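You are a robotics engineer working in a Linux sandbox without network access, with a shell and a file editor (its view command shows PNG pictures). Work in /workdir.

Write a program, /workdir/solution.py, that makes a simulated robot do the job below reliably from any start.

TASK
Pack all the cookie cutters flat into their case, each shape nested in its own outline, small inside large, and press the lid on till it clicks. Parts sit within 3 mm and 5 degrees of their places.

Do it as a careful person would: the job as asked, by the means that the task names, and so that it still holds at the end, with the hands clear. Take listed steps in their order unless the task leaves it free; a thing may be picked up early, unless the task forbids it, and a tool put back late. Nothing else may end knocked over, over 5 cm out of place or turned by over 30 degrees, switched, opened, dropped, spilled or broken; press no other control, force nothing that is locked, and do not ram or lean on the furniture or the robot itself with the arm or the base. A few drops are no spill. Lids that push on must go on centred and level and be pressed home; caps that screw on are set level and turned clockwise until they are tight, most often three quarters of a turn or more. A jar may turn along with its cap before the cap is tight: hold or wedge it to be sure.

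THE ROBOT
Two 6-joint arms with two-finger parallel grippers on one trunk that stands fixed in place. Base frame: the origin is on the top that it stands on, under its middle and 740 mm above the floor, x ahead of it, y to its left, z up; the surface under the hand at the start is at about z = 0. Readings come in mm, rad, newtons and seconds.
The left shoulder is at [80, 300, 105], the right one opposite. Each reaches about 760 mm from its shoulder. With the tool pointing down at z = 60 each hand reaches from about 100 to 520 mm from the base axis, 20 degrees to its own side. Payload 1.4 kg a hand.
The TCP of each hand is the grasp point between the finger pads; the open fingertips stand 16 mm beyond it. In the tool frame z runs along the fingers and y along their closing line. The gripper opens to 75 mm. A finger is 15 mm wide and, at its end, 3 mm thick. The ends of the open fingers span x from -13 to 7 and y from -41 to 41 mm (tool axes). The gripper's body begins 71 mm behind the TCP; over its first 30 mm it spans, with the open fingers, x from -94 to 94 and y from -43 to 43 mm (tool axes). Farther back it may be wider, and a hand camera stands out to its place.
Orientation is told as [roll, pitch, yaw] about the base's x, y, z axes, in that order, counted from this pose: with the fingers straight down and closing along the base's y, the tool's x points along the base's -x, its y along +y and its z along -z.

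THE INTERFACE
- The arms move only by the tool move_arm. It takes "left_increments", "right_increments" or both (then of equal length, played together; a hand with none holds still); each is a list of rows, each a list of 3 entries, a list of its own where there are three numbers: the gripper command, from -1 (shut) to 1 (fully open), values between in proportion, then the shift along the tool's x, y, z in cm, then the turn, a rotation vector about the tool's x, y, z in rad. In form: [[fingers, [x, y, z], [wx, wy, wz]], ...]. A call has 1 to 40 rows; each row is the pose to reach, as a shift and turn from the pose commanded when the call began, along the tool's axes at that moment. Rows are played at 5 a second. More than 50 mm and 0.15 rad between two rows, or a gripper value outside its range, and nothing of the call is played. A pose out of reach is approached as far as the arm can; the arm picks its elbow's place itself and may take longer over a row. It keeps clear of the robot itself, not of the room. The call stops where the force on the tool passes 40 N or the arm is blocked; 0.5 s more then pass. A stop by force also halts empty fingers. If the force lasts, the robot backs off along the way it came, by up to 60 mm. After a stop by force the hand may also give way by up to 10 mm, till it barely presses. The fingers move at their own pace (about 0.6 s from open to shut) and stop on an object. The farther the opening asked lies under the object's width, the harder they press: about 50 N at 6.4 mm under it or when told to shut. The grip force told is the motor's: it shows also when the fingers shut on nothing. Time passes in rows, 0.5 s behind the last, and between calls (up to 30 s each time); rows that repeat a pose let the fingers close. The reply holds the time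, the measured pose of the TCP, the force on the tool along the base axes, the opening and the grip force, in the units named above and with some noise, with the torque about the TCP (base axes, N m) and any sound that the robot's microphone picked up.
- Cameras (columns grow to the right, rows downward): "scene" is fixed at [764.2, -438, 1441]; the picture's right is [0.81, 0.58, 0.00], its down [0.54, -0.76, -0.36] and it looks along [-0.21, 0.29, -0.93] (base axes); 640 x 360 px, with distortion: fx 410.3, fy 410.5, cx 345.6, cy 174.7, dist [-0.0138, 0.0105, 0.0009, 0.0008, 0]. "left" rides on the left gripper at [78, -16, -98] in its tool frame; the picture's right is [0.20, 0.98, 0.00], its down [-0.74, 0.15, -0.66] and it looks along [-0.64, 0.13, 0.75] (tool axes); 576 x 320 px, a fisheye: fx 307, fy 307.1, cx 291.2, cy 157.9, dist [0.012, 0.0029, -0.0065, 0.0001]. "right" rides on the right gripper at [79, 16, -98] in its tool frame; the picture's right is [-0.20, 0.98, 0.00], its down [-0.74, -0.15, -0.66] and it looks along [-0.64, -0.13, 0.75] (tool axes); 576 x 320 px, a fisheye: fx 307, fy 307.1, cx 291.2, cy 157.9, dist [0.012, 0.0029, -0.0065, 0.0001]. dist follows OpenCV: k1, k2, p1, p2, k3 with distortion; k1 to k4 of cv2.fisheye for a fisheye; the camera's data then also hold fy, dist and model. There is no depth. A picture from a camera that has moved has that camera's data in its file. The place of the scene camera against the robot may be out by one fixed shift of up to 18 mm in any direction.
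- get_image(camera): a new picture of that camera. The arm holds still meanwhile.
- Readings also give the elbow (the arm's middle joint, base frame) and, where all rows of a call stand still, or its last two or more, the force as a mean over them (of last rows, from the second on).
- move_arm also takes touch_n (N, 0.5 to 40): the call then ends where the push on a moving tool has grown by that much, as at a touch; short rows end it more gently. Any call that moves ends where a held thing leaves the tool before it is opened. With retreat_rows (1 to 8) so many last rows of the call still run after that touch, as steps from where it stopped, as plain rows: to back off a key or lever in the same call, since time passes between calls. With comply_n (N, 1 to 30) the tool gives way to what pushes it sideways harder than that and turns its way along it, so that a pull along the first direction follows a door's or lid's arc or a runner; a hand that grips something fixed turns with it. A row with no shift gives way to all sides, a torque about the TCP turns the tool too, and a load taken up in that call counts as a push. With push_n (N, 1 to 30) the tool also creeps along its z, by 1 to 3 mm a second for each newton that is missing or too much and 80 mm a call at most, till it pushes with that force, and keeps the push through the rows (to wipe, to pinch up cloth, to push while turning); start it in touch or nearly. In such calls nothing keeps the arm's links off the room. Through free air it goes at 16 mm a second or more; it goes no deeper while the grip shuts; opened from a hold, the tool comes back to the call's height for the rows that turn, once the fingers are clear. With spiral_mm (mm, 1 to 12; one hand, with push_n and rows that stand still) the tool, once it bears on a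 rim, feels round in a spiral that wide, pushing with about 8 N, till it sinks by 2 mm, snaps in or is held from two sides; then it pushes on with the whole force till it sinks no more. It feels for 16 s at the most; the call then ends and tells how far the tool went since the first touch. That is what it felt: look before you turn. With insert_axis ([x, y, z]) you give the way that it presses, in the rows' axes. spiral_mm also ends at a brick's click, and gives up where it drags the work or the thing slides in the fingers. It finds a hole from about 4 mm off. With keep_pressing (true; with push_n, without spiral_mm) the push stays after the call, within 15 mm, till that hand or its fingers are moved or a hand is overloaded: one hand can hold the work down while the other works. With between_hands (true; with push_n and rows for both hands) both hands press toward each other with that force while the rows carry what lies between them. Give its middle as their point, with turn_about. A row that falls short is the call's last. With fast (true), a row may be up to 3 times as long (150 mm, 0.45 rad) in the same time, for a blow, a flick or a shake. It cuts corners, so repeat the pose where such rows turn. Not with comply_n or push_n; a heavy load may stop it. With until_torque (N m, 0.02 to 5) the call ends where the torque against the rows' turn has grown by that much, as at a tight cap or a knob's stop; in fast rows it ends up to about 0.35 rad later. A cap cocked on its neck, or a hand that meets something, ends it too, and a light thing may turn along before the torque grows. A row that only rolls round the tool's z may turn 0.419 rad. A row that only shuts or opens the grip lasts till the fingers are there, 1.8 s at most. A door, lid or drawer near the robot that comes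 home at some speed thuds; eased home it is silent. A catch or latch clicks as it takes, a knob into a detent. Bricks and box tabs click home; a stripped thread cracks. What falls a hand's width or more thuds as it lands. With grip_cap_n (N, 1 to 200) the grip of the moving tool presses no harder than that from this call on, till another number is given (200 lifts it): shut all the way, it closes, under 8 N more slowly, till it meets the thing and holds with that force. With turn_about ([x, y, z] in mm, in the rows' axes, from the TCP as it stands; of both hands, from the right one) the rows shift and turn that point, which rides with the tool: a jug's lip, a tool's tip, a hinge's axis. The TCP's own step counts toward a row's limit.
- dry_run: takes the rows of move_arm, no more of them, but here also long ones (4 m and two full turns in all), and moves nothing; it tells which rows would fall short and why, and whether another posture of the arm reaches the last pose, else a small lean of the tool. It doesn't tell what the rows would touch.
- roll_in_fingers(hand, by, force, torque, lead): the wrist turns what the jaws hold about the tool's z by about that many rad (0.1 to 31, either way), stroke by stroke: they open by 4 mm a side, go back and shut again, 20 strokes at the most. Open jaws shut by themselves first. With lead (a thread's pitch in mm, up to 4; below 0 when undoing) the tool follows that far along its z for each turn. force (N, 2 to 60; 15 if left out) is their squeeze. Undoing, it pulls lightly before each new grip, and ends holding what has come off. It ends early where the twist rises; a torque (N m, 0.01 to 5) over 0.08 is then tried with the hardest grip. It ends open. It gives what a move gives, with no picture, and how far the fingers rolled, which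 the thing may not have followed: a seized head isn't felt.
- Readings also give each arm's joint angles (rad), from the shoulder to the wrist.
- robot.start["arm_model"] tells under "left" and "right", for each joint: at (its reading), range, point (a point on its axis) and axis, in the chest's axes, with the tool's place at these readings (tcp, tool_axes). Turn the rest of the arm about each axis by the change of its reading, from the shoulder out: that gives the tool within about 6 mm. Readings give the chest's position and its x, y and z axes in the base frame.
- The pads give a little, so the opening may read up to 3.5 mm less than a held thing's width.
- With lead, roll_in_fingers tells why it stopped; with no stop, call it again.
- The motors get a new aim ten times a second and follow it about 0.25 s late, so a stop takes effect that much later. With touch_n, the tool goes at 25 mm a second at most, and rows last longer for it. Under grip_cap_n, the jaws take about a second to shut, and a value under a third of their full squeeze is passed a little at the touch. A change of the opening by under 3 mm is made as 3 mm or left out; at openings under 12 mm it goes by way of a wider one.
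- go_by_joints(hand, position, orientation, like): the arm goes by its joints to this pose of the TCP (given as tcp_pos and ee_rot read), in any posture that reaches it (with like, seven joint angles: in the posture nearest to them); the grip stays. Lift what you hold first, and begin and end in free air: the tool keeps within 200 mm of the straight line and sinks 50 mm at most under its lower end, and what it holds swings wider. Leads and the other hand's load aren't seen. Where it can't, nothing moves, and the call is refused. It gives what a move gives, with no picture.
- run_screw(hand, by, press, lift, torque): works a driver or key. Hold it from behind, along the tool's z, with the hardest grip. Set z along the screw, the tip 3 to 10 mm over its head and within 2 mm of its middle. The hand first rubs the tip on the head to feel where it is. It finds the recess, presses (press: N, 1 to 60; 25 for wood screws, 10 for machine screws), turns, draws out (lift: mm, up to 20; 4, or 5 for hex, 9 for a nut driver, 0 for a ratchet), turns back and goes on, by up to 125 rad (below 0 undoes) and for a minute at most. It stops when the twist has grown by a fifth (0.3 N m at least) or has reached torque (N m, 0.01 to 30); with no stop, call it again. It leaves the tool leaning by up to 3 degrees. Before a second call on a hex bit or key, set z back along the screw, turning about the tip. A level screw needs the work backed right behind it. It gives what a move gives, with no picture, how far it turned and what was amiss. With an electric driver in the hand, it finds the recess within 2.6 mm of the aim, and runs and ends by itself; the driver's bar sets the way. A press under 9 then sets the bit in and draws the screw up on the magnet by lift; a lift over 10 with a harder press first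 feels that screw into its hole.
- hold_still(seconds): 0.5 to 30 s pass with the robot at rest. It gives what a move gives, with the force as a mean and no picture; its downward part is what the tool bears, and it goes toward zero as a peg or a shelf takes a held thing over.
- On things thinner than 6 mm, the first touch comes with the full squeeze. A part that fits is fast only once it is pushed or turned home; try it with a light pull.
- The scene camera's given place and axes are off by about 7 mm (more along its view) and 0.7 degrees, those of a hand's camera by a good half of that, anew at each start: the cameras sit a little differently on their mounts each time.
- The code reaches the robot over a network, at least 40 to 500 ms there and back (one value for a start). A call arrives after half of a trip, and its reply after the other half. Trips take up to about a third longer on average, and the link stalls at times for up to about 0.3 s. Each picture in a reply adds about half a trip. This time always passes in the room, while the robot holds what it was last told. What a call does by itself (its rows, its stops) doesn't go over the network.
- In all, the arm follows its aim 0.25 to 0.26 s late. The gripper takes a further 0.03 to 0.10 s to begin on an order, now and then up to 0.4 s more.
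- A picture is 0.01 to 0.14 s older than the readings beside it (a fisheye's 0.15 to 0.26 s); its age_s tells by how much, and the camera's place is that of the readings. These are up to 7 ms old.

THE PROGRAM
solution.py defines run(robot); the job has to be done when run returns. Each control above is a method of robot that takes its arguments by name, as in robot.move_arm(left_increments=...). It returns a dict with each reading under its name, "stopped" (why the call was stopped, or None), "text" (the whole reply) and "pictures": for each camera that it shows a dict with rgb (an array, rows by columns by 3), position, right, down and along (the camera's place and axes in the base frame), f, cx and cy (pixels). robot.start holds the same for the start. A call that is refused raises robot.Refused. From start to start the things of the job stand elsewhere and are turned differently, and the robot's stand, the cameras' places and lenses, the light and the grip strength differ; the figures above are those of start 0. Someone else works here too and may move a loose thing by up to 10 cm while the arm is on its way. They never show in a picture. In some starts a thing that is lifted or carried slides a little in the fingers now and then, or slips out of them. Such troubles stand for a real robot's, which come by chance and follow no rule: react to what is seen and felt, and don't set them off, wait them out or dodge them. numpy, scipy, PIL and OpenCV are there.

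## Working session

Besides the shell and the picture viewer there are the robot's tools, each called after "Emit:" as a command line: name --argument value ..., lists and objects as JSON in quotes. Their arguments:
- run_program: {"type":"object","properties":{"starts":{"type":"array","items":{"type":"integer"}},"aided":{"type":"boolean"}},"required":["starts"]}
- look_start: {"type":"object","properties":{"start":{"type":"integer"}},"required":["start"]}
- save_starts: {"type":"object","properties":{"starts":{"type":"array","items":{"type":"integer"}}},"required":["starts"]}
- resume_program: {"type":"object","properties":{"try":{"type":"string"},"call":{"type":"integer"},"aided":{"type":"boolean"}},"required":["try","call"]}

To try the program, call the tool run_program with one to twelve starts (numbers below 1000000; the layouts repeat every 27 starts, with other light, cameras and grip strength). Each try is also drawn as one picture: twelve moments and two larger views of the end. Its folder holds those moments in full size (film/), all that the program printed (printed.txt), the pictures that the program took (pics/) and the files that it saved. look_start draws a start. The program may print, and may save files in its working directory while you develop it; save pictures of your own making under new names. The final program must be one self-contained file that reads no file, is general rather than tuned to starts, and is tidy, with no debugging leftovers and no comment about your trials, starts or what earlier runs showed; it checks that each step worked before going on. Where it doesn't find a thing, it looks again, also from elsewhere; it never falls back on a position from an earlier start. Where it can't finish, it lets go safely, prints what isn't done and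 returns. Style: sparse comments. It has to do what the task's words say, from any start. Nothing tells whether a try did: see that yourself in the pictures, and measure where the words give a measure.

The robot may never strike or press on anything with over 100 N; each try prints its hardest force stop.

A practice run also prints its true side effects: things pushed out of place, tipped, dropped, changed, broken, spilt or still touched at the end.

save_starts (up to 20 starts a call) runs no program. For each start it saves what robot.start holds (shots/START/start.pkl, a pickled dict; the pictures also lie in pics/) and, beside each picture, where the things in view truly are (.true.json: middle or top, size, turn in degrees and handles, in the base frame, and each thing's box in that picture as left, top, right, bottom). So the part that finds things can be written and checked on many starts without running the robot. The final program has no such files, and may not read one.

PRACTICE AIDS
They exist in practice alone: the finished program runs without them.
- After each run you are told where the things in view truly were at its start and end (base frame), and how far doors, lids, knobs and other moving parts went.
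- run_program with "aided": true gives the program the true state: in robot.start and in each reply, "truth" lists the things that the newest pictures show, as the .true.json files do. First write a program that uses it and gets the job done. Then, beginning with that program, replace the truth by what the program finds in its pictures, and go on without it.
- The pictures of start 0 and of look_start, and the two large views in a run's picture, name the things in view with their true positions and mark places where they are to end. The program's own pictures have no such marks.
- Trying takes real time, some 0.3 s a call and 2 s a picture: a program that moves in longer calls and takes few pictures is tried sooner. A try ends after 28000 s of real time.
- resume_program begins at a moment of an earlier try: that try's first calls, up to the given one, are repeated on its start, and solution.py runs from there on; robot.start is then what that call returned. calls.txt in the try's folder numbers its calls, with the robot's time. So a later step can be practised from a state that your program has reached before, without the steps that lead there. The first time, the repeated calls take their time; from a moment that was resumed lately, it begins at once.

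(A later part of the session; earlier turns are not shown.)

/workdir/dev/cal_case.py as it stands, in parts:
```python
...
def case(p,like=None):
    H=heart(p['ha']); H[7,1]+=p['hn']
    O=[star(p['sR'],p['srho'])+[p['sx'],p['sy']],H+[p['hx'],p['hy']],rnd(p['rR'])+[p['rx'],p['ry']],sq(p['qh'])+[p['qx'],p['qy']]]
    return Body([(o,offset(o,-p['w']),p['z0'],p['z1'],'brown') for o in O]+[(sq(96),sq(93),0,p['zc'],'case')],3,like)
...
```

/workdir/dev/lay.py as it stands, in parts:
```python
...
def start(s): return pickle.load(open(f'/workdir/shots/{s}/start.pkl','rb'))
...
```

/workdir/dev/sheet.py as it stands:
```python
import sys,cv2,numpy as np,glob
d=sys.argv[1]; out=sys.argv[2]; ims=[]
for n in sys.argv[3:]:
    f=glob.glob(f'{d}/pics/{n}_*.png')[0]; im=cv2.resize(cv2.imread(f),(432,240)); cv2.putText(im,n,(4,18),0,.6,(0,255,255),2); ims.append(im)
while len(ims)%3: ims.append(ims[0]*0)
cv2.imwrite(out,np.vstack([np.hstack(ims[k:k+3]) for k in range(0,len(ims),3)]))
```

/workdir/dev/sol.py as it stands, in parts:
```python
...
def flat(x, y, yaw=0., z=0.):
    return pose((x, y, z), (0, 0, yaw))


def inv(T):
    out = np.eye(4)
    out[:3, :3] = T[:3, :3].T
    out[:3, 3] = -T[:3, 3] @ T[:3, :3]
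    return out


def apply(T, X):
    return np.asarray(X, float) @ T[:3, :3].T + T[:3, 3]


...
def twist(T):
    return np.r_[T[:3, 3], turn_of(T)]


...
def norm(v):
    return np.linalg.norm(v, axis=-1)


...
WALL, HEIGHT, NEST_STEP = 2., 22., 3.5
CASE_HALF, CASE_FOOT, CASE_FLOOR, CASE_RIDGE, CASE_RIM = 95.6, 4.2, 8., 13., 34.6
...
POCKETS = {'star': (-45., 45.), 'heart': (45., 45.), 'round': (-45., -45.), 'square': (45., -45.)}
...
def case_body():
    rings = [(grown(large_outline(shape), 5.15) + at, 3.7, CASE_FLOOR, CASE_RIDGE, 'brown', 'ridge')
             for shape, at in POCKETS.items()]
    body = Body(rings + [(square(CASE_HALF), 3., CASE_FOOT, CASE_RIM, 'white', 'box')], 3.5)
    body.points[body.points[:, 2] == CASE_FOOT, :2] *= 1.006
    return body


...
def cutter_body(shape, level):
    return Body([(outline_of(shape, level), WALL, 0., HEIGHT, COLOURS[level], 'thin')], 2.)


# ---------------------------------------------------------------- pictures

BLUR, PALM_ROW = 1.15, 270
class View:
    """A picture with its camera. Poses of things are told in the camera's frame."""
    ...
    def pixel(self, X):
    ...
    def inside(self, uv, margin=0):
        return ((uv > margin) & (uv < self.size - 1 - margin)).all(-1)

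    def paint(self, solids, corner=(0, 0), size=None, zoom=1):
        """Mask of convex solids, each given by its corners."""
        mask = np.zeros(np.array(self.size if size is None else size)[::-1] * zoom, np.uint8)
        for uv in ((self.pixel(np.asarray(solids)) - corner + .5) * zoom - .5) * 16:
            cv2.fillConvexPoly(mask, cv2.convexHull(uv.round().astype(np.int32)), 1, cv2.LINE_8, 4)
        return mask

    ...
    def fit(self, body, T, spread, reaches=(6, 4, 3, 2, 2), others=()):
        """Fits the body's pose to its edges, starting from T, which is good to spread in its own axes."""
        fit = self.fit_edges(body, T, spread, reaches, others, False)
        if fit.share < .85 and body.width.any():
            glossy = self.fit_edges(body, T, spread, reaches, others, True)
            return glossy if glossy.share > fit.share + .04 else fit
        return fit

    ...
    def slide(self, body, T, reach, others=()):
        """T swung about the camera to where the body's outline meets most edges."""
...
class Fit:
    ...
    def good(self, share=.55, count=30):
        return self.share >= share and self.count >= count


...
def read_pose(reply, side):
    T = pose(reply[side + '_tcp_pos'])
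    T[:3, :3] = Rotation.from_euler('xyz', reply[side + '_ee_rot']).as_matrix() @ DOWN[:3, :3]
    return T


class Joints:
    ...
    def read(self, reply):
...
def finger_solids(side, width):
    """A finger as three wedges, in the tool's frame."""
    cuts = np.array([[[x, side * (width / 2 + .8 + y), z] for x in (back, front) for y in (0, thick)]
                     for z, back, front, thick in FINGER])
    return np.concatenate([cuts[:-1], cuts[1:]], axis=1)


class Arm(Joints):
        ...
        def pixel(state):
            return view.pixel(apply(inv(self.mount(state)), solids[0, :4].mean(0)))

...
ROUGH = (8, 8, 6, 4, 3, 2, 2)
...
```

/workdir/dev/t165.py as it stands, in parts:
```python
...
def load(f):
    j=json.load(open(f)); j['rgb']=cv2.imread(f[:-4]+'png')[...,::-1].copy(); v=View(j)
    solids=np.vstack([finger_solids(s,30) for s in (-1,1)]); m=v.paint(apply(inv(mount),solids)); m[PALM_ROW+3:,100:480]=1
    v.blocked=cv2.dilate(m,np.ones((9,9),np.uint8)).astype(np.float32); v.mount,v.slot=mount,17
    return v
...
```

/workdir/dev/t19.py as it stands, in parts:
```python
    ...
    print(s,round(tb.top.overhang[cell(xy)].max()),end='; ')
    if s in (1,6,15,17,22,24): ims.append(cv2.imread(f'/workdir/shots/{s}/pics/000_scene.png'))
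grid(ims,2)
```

Emit:
run_program --starts '[420,421,422,423,425,428,429,430,431,438,440,454]'

```text
start 420: the program ran to its end; ended at 1376 s after 890 calls; force stops 0; side effects: none; picture: runs/076_start420/film.png
truly, at the start (base frame, mm): large star cutter middle [547.0, -532.0, 11.0], turned 31.0 degrees; medium star cutter middle [315.0, -512.0, 11.0], turned 141.0 degrees; small star cutter middle [333.0, -126.0, 11.0], turned -75.0 degrees; large heart cutter middle [109.0, -92.0, 11.0], turned -140.0 degrees; medium heart cutter middle [647.0, -440.0, 11.0], turned -88.0 degrees; small heart cutter middle [130.0, -206.0, 11.0], turned 59.0 degrees; large round cutter middle [101.0, 117.0, 11.0], turned -3.0 degrees; medium round cutter middle [395.0, -390.0, 11.0], turned -76.0 degrees; small round cutter middle [206.0, -487.0, 11.0], turned -4.0 degrees; tiny round cutter middle [534.0, -390.0, 11.0], turned -166.0 degrees; large square cutter middle [224.0, -76.0, 11.0], turned -24.0 degrees; medium square cutter middle [395.0, -181.0, 11.0], turned -111.0 degrees; small square cutter middle [382.0, -550.0, 11.0], turned -7.0 degrees; cutter case lid middle [-120.0, -189.0, 21.0], turned -111.0 degrees; cookie cutter case middle [269.0, -297.0, 18.0], turned 135.0 degrees
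truly, at the end (base frame, mm): cutter case lid middle [269.0, -297.0, 48.0], turned -135.0 degrees
Trying again: the arm was stopped.
The cutters are packed and the lid has clicked shut.

start 421: the program ran to its end; ended at 1347 s after 812 calls; force stops 0; side effects: none; picture: runs/076_start421/film.png
truly, at the start (base frame, mm): large star cutter middle [361.0, -55.0, 11.0], turned 118.0 degrees; medium star cutter middle [258.0, -135.0, 11.0], turned 152.0 degrees; small star cutter middle [363.0, -340.0, 11.0], turned 90.0 degrees; large heart cutter middle [661.0, -414.0, 11.0], turned -77.0 degrees; medium heart cutter middle [436.0, 43.0, 11.0], turned 54.0 degrees; small heart cutter middle [550.0, -427.0, 11.0], turned -89.0 degrees; large round cutter middle [548.0, -644.0, 11.0], turned 132.0 degrees; medium round cutter middle [273.0, -280.0, 11.0], turned 132.0 degrees; small round cutter middle [444.0, -564.0, 11.0], turned -172.0 degrees; tiny round cutter middle [472.0, 118.0, 11.0], turned 47.0 degrees; large square cutter middle [415.0, -391.0, 11.0], turned -64.0 degrees; medium square cutter middle [114.0, -65.0, 11.0], turned -83.0 degrees; small square cutter middle [221.0, 85.0, 11.0], turned -24.0 degrees; cutter case lid middle [761.0, -124.0, 21.0], turned -64.0 degrees; cookie cutter case middle [438.0, -198.0, 18.0], turned -45.0 degrees
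truly, at the end (base frame, mm): large star cutter middle [440.0, -132.0, 19.0], turned -45.0 degrees; medium heart cutter middle [503.0, -197.0, 19.0], turned -45.0 degrees; tiny round cutter middle [374.0, -198.0, 19.0], turned 9.0 degrees; cutter case lid middle [438.0, -198.0, 48.0], turned -45.0 degrees; cookie cutter case middle [438.0, -198.0, 18.0], turned -45.0 degrees
The cutters are packed and the lid has clicked shut.

start 422: the program ran to its end; ended at 976 s after 724 calls; force stops 0; side effects: none; picture: runs/076_start422/film.png
truly, at the start (base frame, mm): large star cutter middle [414.0, 100.0, 11.0], turned 69.0 degrees; medium star cutter middle [283.0, -34.0, 11.0], turned -116.0 degrees; small star cutter middle [462.0, 26.0, 11.0], turned 117.0 degrees; large heart cutter middle [331.0, -354.0, 11.0], turned -33.0 degrees; medium heart cutter middle [363.0, 4.0, 11.0], turned -97.0 degrees; small heart cutter middle [642.0, -58.0, 11.0], turned -97.0 degrees; large round cutter middle [536.0, -340.0, 11.0], turned -67.0 degrees; medium round cutter middle [267.0, 84.0, 11.0], turned -62.0 degrees; small round cutter middle [801.0, -358.0, 11.0], turned 130.0 degrees; tiny round cutter middle [138.0, -160.0, 11.0], turned -28.0 degrees; large square cutter middle [388.0, -461.0, 11.0], turned -158.0 degrees; medium square cutter middle [95.0, -34.0, 11.0], turned -3.0 degrees; small square cutter middle [270.0, -171.0, 11.0], turned 171.0 degrees; cutter case lid middle [702.0, -578.0, 21.0], turned 35.0 degrees; cookie cutter case middle [438.0, -198.0, 18.0], turned -45.0 degrees
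truly, at the end (base frame, mm): large star cutter middle [436.0, -132.0, 19.0], turned 26.0 degrees; small star cutter middle [440.0, -135.0, 19.0], turned -117.0 degrees; medium heart cutter middle [503.0, -198.0, 19.0], turned -44.0 degrees; small heart cutter middle [504.0, -197.0, 19.0], turned -45.0 degrees; medium round cutter middle [376.0, -198.0, 19.0], turned -93.0 degrees; small round cutter middle [376.0, -198.0, 19.0], turned 102.0 degrees; cutter case lid middle [438.0, -198.0, 48.0], turned 45.0 degrees; cookie cutter case middle [438.0, -198.0, 18.0], turned -45.0 degrees
Trying again: the large square cutter is not where it was.
The cutters are packed and the lid has clicked shut.

start 423: the program ran to its end; ended at 1037 s after 814 calls; force stops 0; side effects: none; picture: runs/076_start423/film.png
truly, at the start (base frame, mm): large star cutter middle [231.0, 137.0, 11.0], turned 44.0 degrees; medium star cutter middle [278.0, -13.0, 11.0], turned -159.0 degrees; small star cutter middle [176.0, -198.0, 11.0], turned -86.0 degrees; large heart cutter middle [472.0, -417.0, 11.0], turned -52.0 degrees; medium heart cutter middle [195.0, -97.0, 11.0], turned 177.0 degrees; small heart cutter middle [345.0, -386.0, 11.0], turned 53.0 degrees; large round cutter middle [398.0, -620.0, 11.0], turned -126.0 degrees; medium round cutter middle [531.0, -85.0, 11.0], turned 167.0 degrees; small round cutter middle [642.0, -481.0, 11.0], turned 45.0 degrees; tiny round cutter middle [105.0, 20.0, 11.0], turned 124.0 degrees; large square cutter middle [526.0, -490.0, 11.0], turned 63.0 degrees; medium square cutter middle [242.0, -342.0, 11.0], turned 175.0 degrees; small square cutter middle [407.0, -18.0, 11.0], turned -28.0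 degrees; cutter case lid middle [733.0, -230.0, 21.0], turned -120.0 degrees; cookie cutter case middle [403.0, -233.0, 18.0], turned -45.0 degrees
truly, at the end (base frame, mm): large star cutter middle [403.0, -172.0, 19.0], turned 171.0 degrees; medium round cutter middle [340.0, -233.0, 19.0], turned -143.0 degrees; small square cutter middle [404.0, -297.0, 19.0], turned -45.0 degrees; cutter case lid middle [403.0, -233.0, 48.0], turned -135.0 degrees
Trying again: the fingers did not get down beside the small round cutter.
Trying again: the fingers did not get down beside the small round cutter.
Trying again: the small heart cutter is not on its seat.
Trying again: the large heart cutter is not where it was.
Trying again: the medium heart cutter is not on its seat.
The cutters are packed and the lid has clicked shut.

start 425: the program ran to its end; ended at 814 s after 692 calls; force stops 0; side effects: none; picture: runs/076_start425/film.png
truly, at the start (base frame, mm): large star cutter middle [229.0, 43.0, 11.0], turned 162.0 degrees; medium star cutter middle [117.0, 21.0, 11.0], turned 176.0 degrees; small star cutter middle [267.0, -35.0, 11.0], turned -5.0 degrees; large heart cutter middle [561.0, -373.0, 11.0], turned 142.0 degrees; medium heart cutter middle [119.0, 194.0, 11.0], turned 179.0 degrees; small heart cutter middle [426.0, -412.0, 11.0], turned -119.0 degrees; large round cutter middle [623.0, -486.0, 11.0], turned 6.0 degrees; medium round cutter middle [143.0, -152.0, 11.0], turned -138.0 degrees; small round cutter middle [356.0, -376.0, 11.0], turned 76.0 degrees; tiny round cutter middle [255.0, 186.0, 11.0], turned 103.0 degrees; large square cutter middle [210.0, -301.0, 11.0], turned -173.0 degrees; medium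 square cutter middle [315.0, 137.0, 11.0], turned 106.0 degrees; small square cutter middle [470.0, 99.0, 11.0], turned -5.0 degrees; cutter case lid middle [668.0, -44.0, 21.0], turned 7.0 degrees; cookie cutter case middle [368.0, -127.0, 18.0], turned -45.0 degrees
truly, at the end (base frame, mm): large star cutter middle [370.0, -65.0, 19.0], turned -117.0 degrees; tiny round cutter middle [305.0, -127.0, 19.0], turned 58.0 degrees; medium square cutter middle [369.0, -191.0, 19.0], turned 45.0 degrees; small square cutter middle [368.0, -191.0, 19.0], turned -46.0 degrees; cutter case lid middle [368.0, -127.0, 48.0], turned -45.0 degrees; cookie cutter case middle [368.0, -127.0, 18.0], turned -45.0 degrees
The cutters are packed and the lid has clicked shut.

start 428: the program ran to its end; ended at 830 s after 722 calls; force stops 0; side effects: none; picture: runs/076_start428/film.png
truly, at the start (base frame, mm): large star cutter middle [177.0, 65.0, 11.0], turned 7.0 degrees; medium star cutter middle [204.0, -61.0, 11.0], turned 83.0 degrees; small star cutter middle [214.0, -148.0, 11.0], turned 144.0 degrees; large heart cutter middle [540.0, -544.0, 11.0], turned 43.0 degrees; medium heart cutter middle [274.0, 13.0, 11.0], turned 59.0 degrees; small heart cutter middle [269.0, -303.0, 11.0], turned -57.0 degrees; large round cutter middle [352.0, -370.0, 11.0], turned 169.0 degrees; medium round cutter middle [471.0, 6.0, 11.0], turned 111.0 degrees; small round cutter middle [653.0, -450.0, 11.0], turned 0.0 degrees; tiny round cutter middle [94.0, -45.0, 11.0], turned -60.0 degrees; large square cutter middle [483.0, -462.0, 11.0], turned 106.0 degrees; medium square cutter middle [316.0, -91.0, 11.0], turned 94.0 degrees; small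 square cutter middle [267.0, 137.0, 11.0], turned -169.0 degrees; cutter case lid middle [756.0, -276.0, 21.0], turned -28.0 degrees; cookie cutter case middle [438.0, -198.0, 18.0], turned -45.0 degrees
truly, at the end (base frame, mm): medium heart cutter middle [502.0, -198.0, 19.0], turned -46.0 degrees; medium round cutter middle [375.0, -198.0, 19.0], turned 60.0 degrees; small square cutter middle [439.0, -262.0, 19.0], turned 135.0 degrees; cutter case lid middle [438.0, -198.0, 48.0], turned 45.0 degrees; cookie cutter case middle [438.0, -198.0, 18.0], turned -45.0 degrees
Trying again: the arm was stopped.
The lid has slipped out of the fingers.
The cutters are packed and the lid has clicked shut.

start 429: the program ran to its end; ended at 1130 s after 914 calls; force stops 0; side effects: none; picture: runs/076_start429/film.png
truly, at the start (base frame, mm): large star cutter middle [621.0, -307.0, 11.0], turned -180.0 degrees; medium star cutter middle [135.0, -499.0, 11.0], turned 20.0 degrees; small star cutter middle [235.0, -124.0, 11.0], turned 144.0 degrees; large heart cutter middle [426.0, -193.0, 11.0], turned -104.0 degrees; medium heart cutter middle [525.0, -469.0, 11.0], turned 101.0 degrees; small heart cutter middle [344.0, 29.0, 11.0], turned -8.0 degrees; large round cutter middle [152.0, -48.0, 11.0], turned -153.0 degrees; medium round cutter middle [449.0, -357.0, 11.0], turned -75.0 degrees; small round cutter middle [33.0, -461.0, 11.0], turned -99.0 degrees; tiny round cutter middle [443.0, -564.0, 11.0], turned -22.0 degrees; large square cutter middle [332.0, -78.0, 11.0], turned -125.0 degrees; medium square cutter middle [419.0, -650.0, 11.0], turned 94.0 degrees; small square cutter middle [428.0, -482.0, 11.0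], turned -41.0 degrees; cutter case lid middle [-115.0, -159.0, 21.0], turned 165.0 degrees; cookie cutter case middle [269.0, -297.0, 18.0], turned 135.0 degrees
truly, at the end (base frame, mm): small heart cutter middle [205.0, -298.0, 19.0], turned 138.0 degrees; cutter case lid middle [269.0, -297.0, 48.0], turned -45.0 degrees
The cutters are packed and the lid has clicked shut.

start 430: the program ran to its end; ended at 994 s after 843 calls; force stops 0; side effects: none; picture: runs/076_start430/film.png
truly, at the start (base frame, mm): large star cutter middle [169.0, 221.0, 11.0], turned -61.0 degrees; medium star cutter middle [460.0, 205.0, 11.0], turned 67.0 degrees; small star cutter middle [265.0, -248.0, 11.0], turned 66.0 degrees; large heart cutter middle [487.0, -303.0, 11.0], turned 59.0 degrees; medium heart cutter middle [386.0, 104.0, 11.0], turned -82.0 degrees; small heart cutter middle [183.0, -138.0, 11.0], turned -25.0 degrees; large round cutter middle [414.0, -377.0, 11.0], turned -128.0 degrees; medium round cutter middle [103.0, -7.0, 11.0], turned -138.0 degrees; small round cutter middle [558.0, -461.0, 11.0], turned 39.0 degrees; tiny round cutter middle [312.0, 145.0, 11.0], turned 52.0 degrees; large square cutter middle [258.0, 11.0, 11.0], turned -17.0 degrees; medium square cutter middle [455.0, -3.0, 11.0], turned -121.0 degrees; small square cutter middle [502.0, 81.0, 11.0], turned -151.0 degrees; cutter case lid middle [759.0, -208.0, 21.0], turned 85.0 degrees; cookie cutter case middle [368.0, -127.0, 18.0], turned -45.0 degrees
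truly, at the end (base frame, mm): medium star cutter middle [368.0, -61.0, 19.0], turned 28.0 degrees; medium heart cutter middle [434.0, -127.0, 19.0], turned -44.0 degrees; tiny round cutter middle [305.0, -127.0, 19.0], turned 17.0 degrees; large square cutter middle [367.0, -190.0, 19.0], turned -134.0 degrees; medium square cutter middle [368.0, -191.0, 19.0], turned 45.0 degrees; small square cutter middle [369.0, -191.0, 19.0], turned 135.0 degrees; cutter case lid middle [368.0, -127.0, 48.0], turned 45.0 degrees; cookie cutter case middle [368.0, -127.0, 18.0], turned -45.0 degrees
Trying again: the fingers did not get down beside the medium star cutter.
Trying again: the fingers missed the medium star cutter.
The cutters are packed and the lid has clicked shut.

start 431: the program ran to its end; ended at 782 s after 670 calls; force stops 0; side effects: none; picture: runs/076_start431/film.png
truly, at the start (base frame, mm): large star cutter middle [348.0, 142.0, 11.0], turned 92.0 degrees; medium star cutter middle [158.0, 75.0, 11.0], turned 21.0 degrees; small star cutter middle [270.0, 58.0, 11.0], turned -72.0 degrees; large heart cutter middle [250.0, -274.0, 11.0], turned -102.0 degrees; medium heart cutter middle [426.0, 33.0, 11.0], turned -79.0 degrees; small heart cutter middle [444.0, -326.0, 11.0], turned -53.0 degrees; large round cutter middle [556.0, -519.0, 11.0], turned 99.0 degrees; medium round cutter middle [192.0, -182.0, 11.0], turned 169.0 degrees; small round cutter middle [546.0, -220.0, 11.0], turned -104.0 degrees; tiny round cutter middle [304.0, 250.0, 11.0], turned -39.0 degrees; large square cutter middle [472.0, -454.0, 11.0], turned -85.0 degrees; medium square cutter middle [181.0, -72.0, 11.0], turned -140.0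 degrees; small square cutter middle [143.0, 189.0, 11.0], turned 92.0 degrees; cutter case lid middle [809.0, -181.0, 21.0], turned 135.0 degrees; cookie cutter case middle [368.0, -127.0, 18.0], turned -45.0 degrees
truly, at the end (base frame, mm): large star cutter middle [367.0, -61.0, 19.0], turned 27.0 degrees; small star cutter middle [368.0, -65.0, 19.0], turned 172.0 degrees; medium heart cutter middle [432.0, -127.0, 19.0], turned -45.0 degrees; small round cutter middle [305.0, -127.0, 19.0], turned -107.0 degrees; tiny round cutter middle [305.0, -127.0, 19.0], turned -86.0 degrees; cutter case lid middle [368.0, -127.0, 48.0], turned -135.0 degrees; cookie cutter case middle [368.0, -127.0, 18.0], turned -45.0 degrees
Trying again: the lid did not settle on the case.
The cutters are packed and the lid has clicked shut.

start 438: the program ran to its end; ended at 1122 s after 916 calls; force stops 0; side effects: none; picture: runs/076_start438/film.png
truly, at the start (base frame, mm): large star cutter middle [73.0, -132.0, 11.0], turned 39.0 degrees; medium star cutter middle [333.0, -105.0, 11.0], turned -92.0 degrees; small star cutter middle [485.0, 115.0, 11.0], turned -56.0 degrees; large heart cutter middle [614.0, -233.0, 11.0], turned -57.0 degrees; medium heart cutter middle [257.0, 14.0, 11.0], turned 72.0 degrees; small heart cutter middle [517.0, -244.0, 11.0], turned 140.0 degrees; large round cutter middle [803.0, -160.0, 11.0], turned 114.0 degrees; medium round cutter middle [422.0, -275.0, 11.0], turned 130.0 degrees; small round cutter middle [741.0, -325.0, 11.0], turned 137.0 degrees; tiny round cutter middle [257.0, -59.0, 11.0], turned -163.0 degrees; large square cutter middle [489.0, 215.0, 11.0], turned 108.0 degrees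; medium square cutter middle [334.0, -383.0, 11.0], turned -94.0 degrees; small square cutter middle [255.0, 188.0, 11.0], turned 112.0 degrees; cutter case lid middle [793.0, 60.0, 21.0], turned 30.0 degrees; cookie cutter case middle [500.0, -80.0, 18.0], turned 0.0 degrees
truly, at the end (base frame, mm): large heart cutter middle [545.0, -35.0, 19.0], turned 0.0 degrees; small heart cutter middle [545.0, -34.0, 19.0], turned 0.0 degrees; large round cutter middle [455.0, -125.0, 19.0], turned 169.0 degrees; cutter case lid middle [500.0, -80.0, 48.0], turned 0.0 degrees; cookie cutter case middle [500.0, -80.0, 18.0], turned 0.0 degrees
The cutters are packed and the lid has clicked shut.

start 440: the program ran to its end; ended at 879 s after 674 calls; force stops 0; side effects: none; picture: runs/076_start440/film.png
truly, at the start (base frame, mm): large star cutter middle [347.0, -1.0, 11.0], turned 52.0 degrees; medium star cutter middle [262.0, -32.0, 11.0], turned 135.0 degrees; small star cutter middle [286.0, 76.0, 11.0], turned -178.0 degrees; large heart cutter middle [297.0, -387.0, 11.0], turned 46.0 degrees; medium heart cutter middle [174.0, 128.0, 11.0], turned 104.0 degrees; small heart cutter middle [453.0, -341.0, 11.0], turned -124.0 degrees; large round cutter middle [628.0, -424.0, 11.0], turned 51.0 degrees; medium round cutter middle [182.0, -357.0, 11.0], turned 153.0 degrees; small round cutter middle [755.0, -249.0, 11.0], turned 61.0 degrees; tiny round cutter middle [175.0, -92.0, 11.0], turned 44.0 degrees; large square cutter middle [551.0, -383.0, 11.0], turned -62.0 degrees; medium square cutter middle [150.0, -161.0, 11.0], turned 102.0 degrees; small square cutter middle [228.0, 38.0, 11.0], turned -168.0 degrees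; cutter case lid middle [681.0, -60.0, 21.0], turned -38.0 degrees; cookie cutter case middle [368.0, -198.0, 18.0], turned -45.0 degrees
truly, at the end (base frame, mm): large star cutter middle [371.0, -132.0, 19.0], turned -45.0 degrees; small star cutter middle [367.0, -135.0, 19.0], turned 100.0 degrees; small round cutter middle [305.0, -198.0, 19.0], turned 19.0 degrees; cutter case lid middle [368.0, -198.0, 48.0], turned 45.0 degrees; cookie cutter case middle [368.0, -198.0, 18.0], turned -45.0 degrees
The cutters are packed and the lid has clicked shut.

start 454: the program ran to its end; ended at 1144 s after 851 calls; force stops 0; side effects: none; picture: runs/076_start454/film.png
truly, at the start (base frame, mm): large star cutter middle [447.0, 402.0, 11.0], turned -68.0 degrees; medium star cutter middle [810.0, 399.0, 11.0], turned -127.0 degrees; small star cutter middle [329.0, 562.0, 11.0], turned 144.0 degrees; large heart cutter middle [259.0, 48.0, 11.0], turned -115.0 degrees; medium heart cutter middle [294.0, 465.0, 11.0], turned -93.0 degrees; small heart cutter middle [140.0, 77.0, 11.0], turned 127.0 degrees; large round cutter middle [113.0, -78.0, 11.0], turned 87.0 degrees; medium round cutter middle [468.0, 70.0, 11.0], turned 104.0 degrees; small round cutter middle [227.0, 273.0, 11.0], turned 154.0 degrees; tiny round cutter middle [626.0, 355.0, 11.0], turned -177.0 degrees; large square cutter middle [188.0, 170.0, 11.0], turned -68.0 degrees; medium square cutter middle [605.0, 223.0, 11.0], turned 62.0 degrees; small square cutter middle [273.0, 367.0, 11.0], turned 180.0 degrees; cutter case lid middle [388.0, -206.0, 21.0], turned 71.0 degrees; cookie cutter case middle [368.0, 198.0, 18.0], turned -135.0 degrees
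truly, at the end (base frame, mm): cutter case lid middle [368.0, 198.0, 48.0], turned 45.0 degrees; cookie cutter case middle [368.0, 198.0, 18.0], turned -135.0 degrees
Trying again: the fingers did not get down beside the medium square cutter.
Trying again: the medium star cutter does not show in the fingers.
The medium star cutter has slipped out of the fingers.
The cutters are packed and the lid has clicked shut.
```

```bash
cd /workdir; cmp solution.py dev/final_076.py && echo same; for s in 420 428; do echo == $s; awk '{print $4,$5,$6,$7,$8,$9,$10}' runs/076_start$s/calls.txt | sort | uniq -c; done
cat > dev/t168.py <<'E'
import json,glob,pickle,sys,re
from sol import *
CASE={420:(269,-297,135),421:(438,-198,-45),422:(438,-198,-45),423:(403,-233,-45),425:(368,-127,-45),428:(438,-198,-45),429:(269,-297,135),430:(368,-127,-45),431:(368,-127,-45),438:(500,-80,0),440:(368,-198,-45),454:(368,198,-135)}
rows=[]
for s,(x,y,a) in CASE.items():
    side='left' if s==454 else 'right'; case=flat(x,y,np.radians(a))
    st=pickle.load(open(f'/workdir/shots/{s%27}/start.pkl','rb')); mount=inv(read_pose(st,side))@View(st['pictures'][side]).told
    F=sorted(glob.glob(f'/workdir/runs/076_start{s}/pics/*_{side}.json'),key=lambda f:-int(f.split('/')[-1].split('_')[0]))
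    best={}; good=0
    for f in F[:70]:
        j=json.load(open(f)); j['rgb']=cv2.imread(f[:-4]+'png')[...,::-1].copy(); v=View(j)
        if not v.inside(v.pixel(apply(inv(v.told),case[:3,3])),20) or norm(v.told[:2,3]-case[:2,3])>200: continue
        solids=np.vstack([finger_solids(k,60) for k in (-1,1)]); m=v.paint(apply(inv(mount),solids)); m[PALM_ROW+3:,100:480]=1
        v.blocked=cv2.dilate(m,np.ones((9,9),np.uint8)).astype(np.float32)
        cont=lambda T:[(cutter_body(sh,0),T@flat(*p,0,CASE_FLOOR)) for sh,p in POCKETS.items()]
        T=inv(v.told)@case; T=v.slide(case_body(),T,50,cont(T)); fit=v.fit(case_body(),T,(15,15,15,.08,.08,.1),(14,11)+ROUGH,cont(T))
        if not fit.good(.55,60): continue
        good+=1
        for sh,p in POCKETS.items():
            seat=fit.place@flat(*p,0,CASE_FLOOR); out=[]
            for level in range(4 if sh=='round' else 3):
                oth=[(cutter_body(sh,l),seat) for l in range(4 if sh=='round' else 3) if l!=level]+[(case_body(),fit.place)]
                c=v.fit(cutter_body(sh,level),seat,(2,2,.3,.008,.008,.05),(4,3,2,2),oth); d=twist(inv(seat)@c.place)
                out.append((c.share*(c.count>20),norm(d[:2]),abs(np.degrees(d[5]))*(sh!='round')))
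            out=np.array(out); eye=inv(seat)[:3,3]; q=out[:,0].min()-.5*norm(eye[:2])/eye[2]
            if q>best.get(sh,(-9,))[0]:
                g=np.stack(np.meshgrid(np.linspace(-42,42,105),np.linspace(42,-42,105)),-1)
                uv=v.pixel(apply(seat,np.dstack([g,g[...,0]*0+HEIGHT]))).astype(np.float32)
                best[sh]=(q,out,cv2.remap(j['rgb'][...,::-1].copy(),uv,None,cv2.INTER_CUBIC))
        if good==4: break
    print(s,' | '.join(f"{sh[:2]} {best[sh][1][:,1].max():.1f}mm {best[sh][1][:,2].max():.1f}d sh{best[sh][1][:,0].min():.2f}" for sh in best))
    col=np.vstack([best[sh][2] for sh in POCKETS]); cv2.putText(col,str(s),(2,12),0,.45,(0,0,0),2); rows.append(col)
cv2.imwrite('../pics/nests076.png',np.hstack(rows))
E
cd dev; python3 t168.py
```

```text
same
== 420
     72 dry_run      
    257 get_image      
     84 go_by_joints      
    477 move_arm      
== 428
     62 dry_run      
    197 get_image      
     67 go_by_joints      
    396 move_arm      
420 st 1.2mm 1.1d sh0.64 | he 1.8mm 0.4d sh0.69 | ro 1.7mm 0.0d sh0.00 | sq 2.1mm 1.7d sh0.79
421 st 0.8mm 0.6d sh0.66 | he 2.0mm 0.6d sh0.67 | ro 0.9mm 0.0d sh0.76 | sq 0.7mm 0.5d sh0.84
422 st 1.4mm 0.6d sh0.82 | he 1.4mm 0.5d sh0.71 | ro 1.0mm 0.0d sh0.70 | sq 1.5mm 0.2d sh0.81
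423 st 1.4mm 0.7d sh0.81 | he 1.9mm 0.3d sh0.66 | ro 1.2mm 0.0d sh0.66 | sq 1.4mm 0.2d sh0.81
425 st 1.2mm 0.3d sh0.71 | he 1.0mm 0.5d sh0.83 | ro 1.4mm 0.0d sh0.62 | sq 1.1mm 0.9d sh0.92
428 st 0.6mm 0.7d sh0.64 | he 1.8mm 0.9d sh0.67 | ro 1.3mm 0.0d sh0.70 | sq 0.5mm 0.4d sh0.94
429 st 1.1mm 0.9d sh0.69 | he 1.4mm 3.3d sh0.70 | ro 1.8mm 0.0d sh0.66 | sq 1.6mm 0.4d sh0.81
430 st 0.9mm 0.7d sh0.76 | he 1.8mm 0.8d sh0.70 | ro 1.3mm 0.0d sh0.50 | sq 1.4mm 0.3d sh0.98
431 st 0.6mm 0.5d sh0.82 | he 1.1mm 0.4d sh0.83 | ro 1.4mm 0.0d sh0.81 | sq 1.1mm 0.6d sh0.91
438 st 1.1mm 0.5d sh0.78 | he 0.5mm 0.8d sh0.74 | ro 0.5mm 0.0d sh0.79 | sq 1.2mm 0.6d sh0.94
440 st 1.1mm 0.5d sh0.93 | he 0.8mm 0.4d sh0.80 | ro 1.1mm 0.0d sh0.78 | sq 1.0mm 0.6d sh0.90
454 st 1.3mm 1.1d sh0.63 | he 1.8mm 0.8d sh0.88 | ro 1.2mm 0.0d sh0.70 | sq 1.0mm 0.5d sh0.80
```

View /workdir/pics/nests076.png

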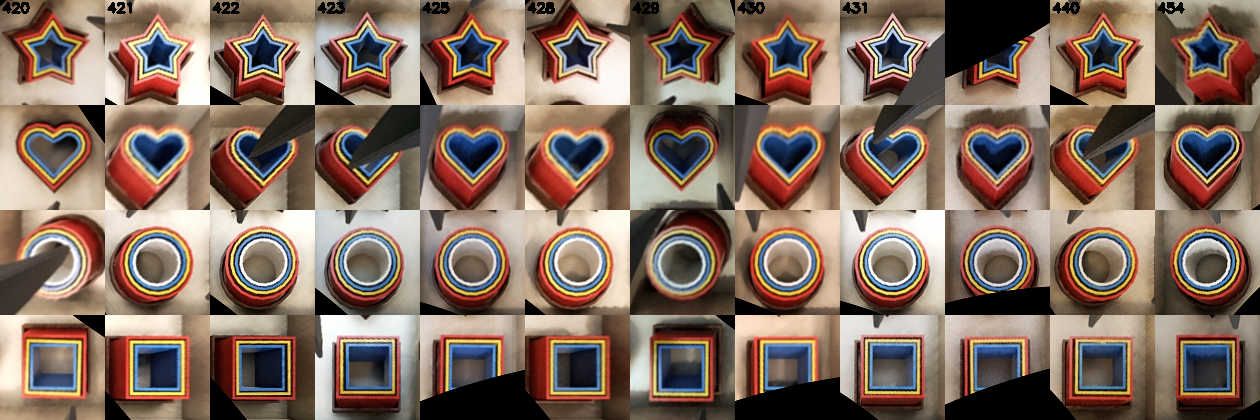

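```bash
cd /workdir; for s in 428 420; do ls runs/076_start$s/pics | grep png | sort -n | tr '\n' ' ' | sed 's/_right.png//g; s/_scene.png/S/g'; echo; echo; done; L=$(ls runs/076_start428/pics | grep png | sort -n | tail -21 | cut -d_ -f1 | tr '\n' ' '); python3 dev/sheet.py runs/076_start428 pics/s428.png $L
```

```text
000_left.png 000 000S 006S 013 018 024 029S 030S 035S 039 044 046 050 055 060 062 065 069 070S 074 079 081 085 090 093 097 100 101S 106 110 113 116 121 124 128 131 132S 136 141 143 148 152 159 162 166 167S 173 177 179 187 192 196S 200 202 206 210 214 217 221 226 232 234 237 238S 242 246 248 252 256 259 263 268 271 274 277 278S 282 286 288 291 296 303 310 316 319 323 326 327S 331 335 337 341 346 349 352 355 358 361 362 368 373 376 377 382 387 392 394 399 404 406 409 410S 415 419 421 424 429 434 438 442 446 449 453 454S 458 462 464 467 471 479 483 485 489 493 496 497S 501 505 507 510 514 520 524 527 531 535 538 539S 543 547 549 554 558 562 567 572 577 580 584 587 588S 592 597 599 603 607 611S 615 617 620 624 630 635 640 645 649 651 654 657 658S 662 666 670 674 679 683 685 704 709 711 718S 722 726 728 732 736 740 744 767 

000_left.png 000 000S 006S 013 018 025 030S 031S 036S 041 046 048 053 060 068 070 074 078 079S 084 089 091 095 100 106 110 114 115S 119 124 126 131 135 140 146 149 152 153S 157 162 164 168 173 177 182 186 189 193 196 197S 201 205 208 212 218 223 226 230 231S 235 239 241 245 249 253 258 260 264 268 272 273S 277 281 283 288 292 297 300 302 306 311 314 316 319 323 324S 329 333 335 339 343 346 351 355 359 360 362 366 367 374 378 379S 384 388 390 395 399 403S 407 409 414 418 426 430 434 439 445 446 451 454 456 460 463 464S 468 472 474 479 483 489 495 498 503 505 507 508 511 513 515 521 526 529 532 536 540 542 546 550 551S 555 559 561 569S 574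 576 579 583 587 592 595 601 605 608 609S 613 617 619 622 626 630 632 633 635 639 643 648 653 656 658 660 663 666 670 675 676S 681 685 687 691 696 699 702 706 709 713 716 719 722 726 730 735 737 739 740 741 744 748 750 752 756 758 762 764 766 769 771 776 778 780 781 782 784 788 790 792 793 795 796 797 799 808 809S 813 817 821 825 830 834 836 839 846 853 857 859 862 866 873 877 879 885 889 896 900 902 908 913 917 921 947 
```

View /workdir/pics/s428.png

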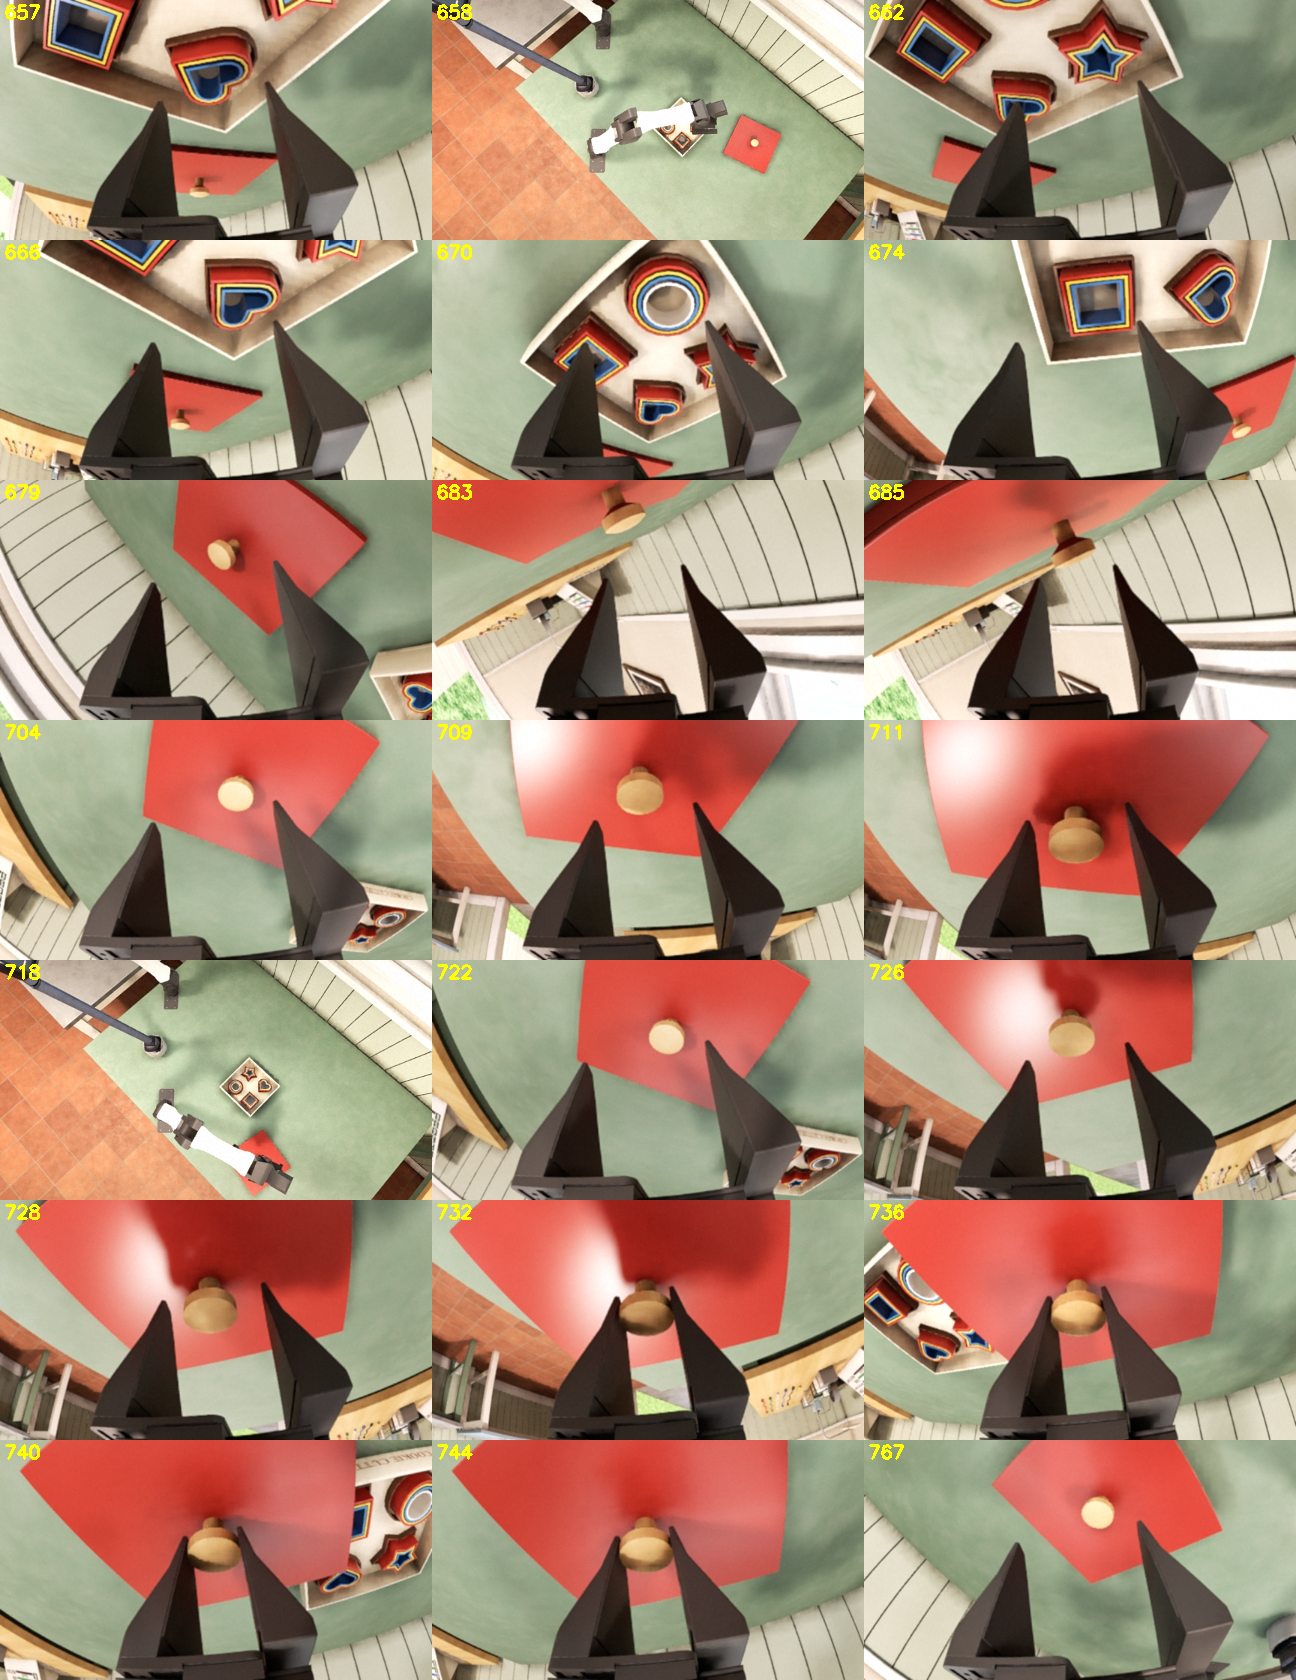

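```bash
cd /workdir; python3 dev/sheet.py runs/076_start420 pics/s420.png 388 390 395 399 403 407 555 559 561 569 574 576; python3 - <<'E'
import glob
P=sorted(int(f.split('/')[-1].split('_')[0]) for f in glob.glob('/workdir/runs/076_start420/pics/*.png')); P=[p for p in P if p>0]
L=open('/workdir/runs/076_start420/calls.txt').read().splitlines()
C=[int(l.split()[0]) for l in L if 'get_image' in l]; m=dict(zip(P,C))
print('; '.join(L[m[561]-1:m[574]]))
E
```

```text
513 787.3 s get_image; 514 789.1 s move_arm; 515 790.2 s move_arm; 516 790.7 s dry_run; 517 791.1 s dry_run; 518 791.5 s dry_run; 519 794.3 s move_arm; 520 795.5 s go_by_joints; 521 795.9 s get_image; 522 797.9 s dry_run; 523 798.3 s dry_run; 524 803.2 s move_arm; 525 804.4 s go_by_joints; 526 804.8 s get_image
```

View /workdir/pics/s420.png

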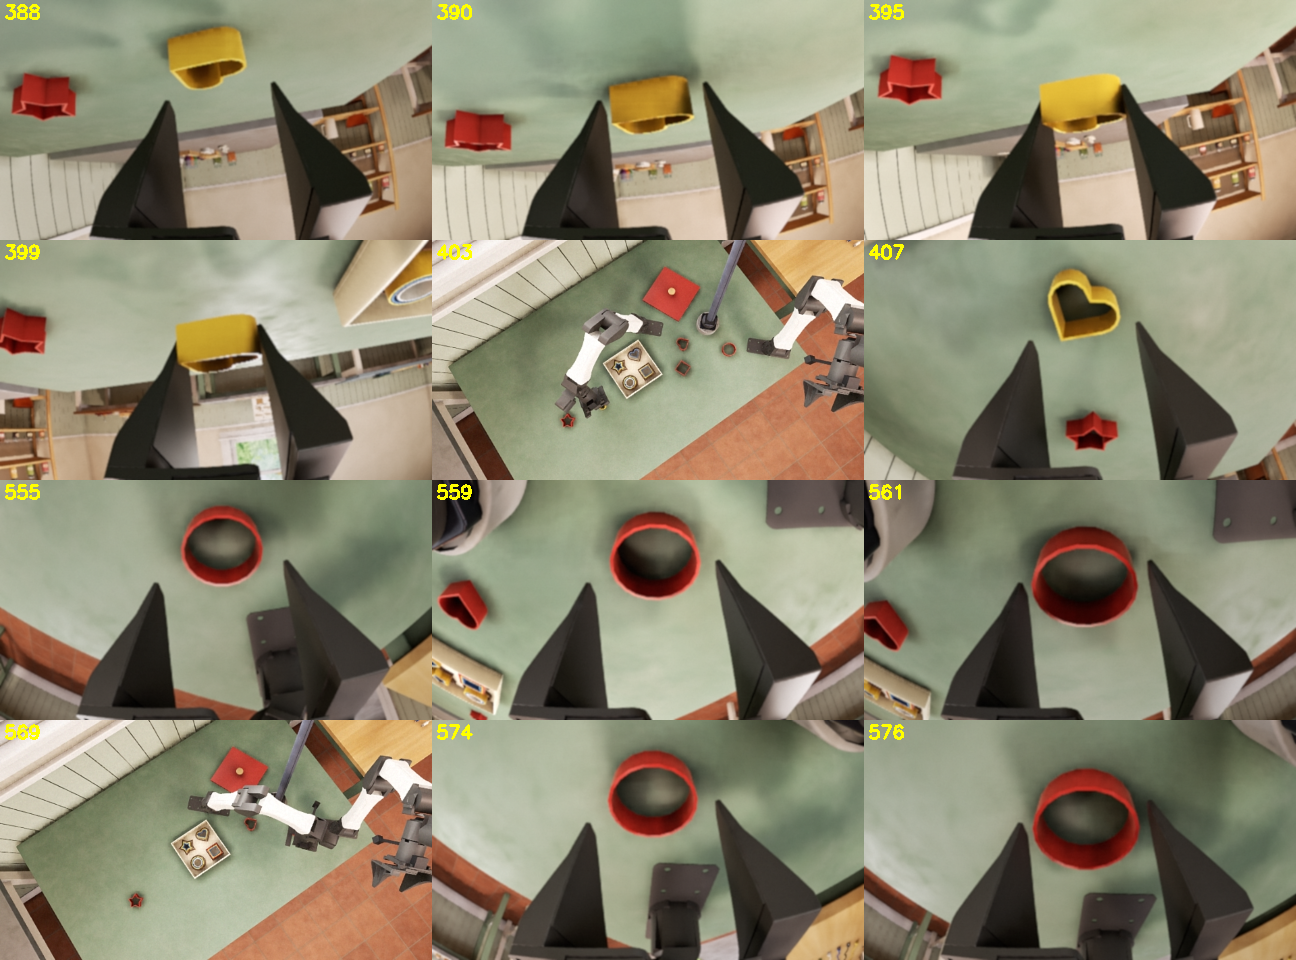

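```bash
cd /workdir; cmp solution.py dev/final_076.py && echo same; wc -l solution.py; python3 -c "import ast;ast.parse(open('solution.py').read());print('ok')"; grep -n "open(\|truth\|pickle\|imwrite\|\.save(" solution.py | head; sed -n 1,60p solution.py; ls
```

```text
same
2586 solution.py
ok
"""Packs nested cookie cutters into their case and presses the lid on.

Lengths are in mm, angles in rad. Poses are 4x4 matrices.
"""
import functools
import itertools

import cv2
import numpy as np
from scipy.spatial.transform import Rotation

PI = np.pi
UP = np.array([0., 0., 1.])


class Trouble(Exception):
    """A step did not work."""


# ---------------------------------------------------------------- geometry

def pose(p=(0, 0, 0), turn=(0, 0, 0)):
    T = np.eye(4)
    T[:3, :3] = cv2.Rodrigues(np.array(turn, float))[0]
    T[:3, 3] = p
    return T


def flat(x, y, yaw=0., z=0.):
    return pose((x, y, z), (0, 0, yaw))


def inv(T):
    out = np.eye(4)
    out[:3, :3] = T[:3, :3].T
    out[:3, 3] = -T[:3, 3] @ T[:3, :3]
    return out


def apply(T, X):
    return np.asarray(X, float) @ T[:3, :3].T + T[:3, 3]


def turn_of(T):
    return Rotation.from_matrix(T[:3, :3]).as_rotvec()


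def twist(T):
    return np.r_[T[:3, 3], turn_of(T)]


def yaw_of(T):
    return np.arctan2(T[1, 0] - T[0, 1], T[0, 0] + T[1, 1])


def tilt_of(T):
    return np.arccos(np.clip(T[2, 2], -1, 1))


def levelled(T, z=0.):
__pycache__
dev
pics
runs
sets
shots
solution.py
src
src_bak_016
src_bak_024
src_bak_027
src_bak_028
src_bak_038
src_bak_041
src_bak_042
src_bak_044
src_bak_047
src_bak_052
src_bak_060
src_bak_068
src_bak_072
src_bak_073
src_bak_076
start0
```

```bash
cd /workdir; cmp solution.py dev/final_076.py && echo same; ls runs | tail -5
```

```text
same
076_start430
076_start431
076_start438
076_start440
076_start454
```

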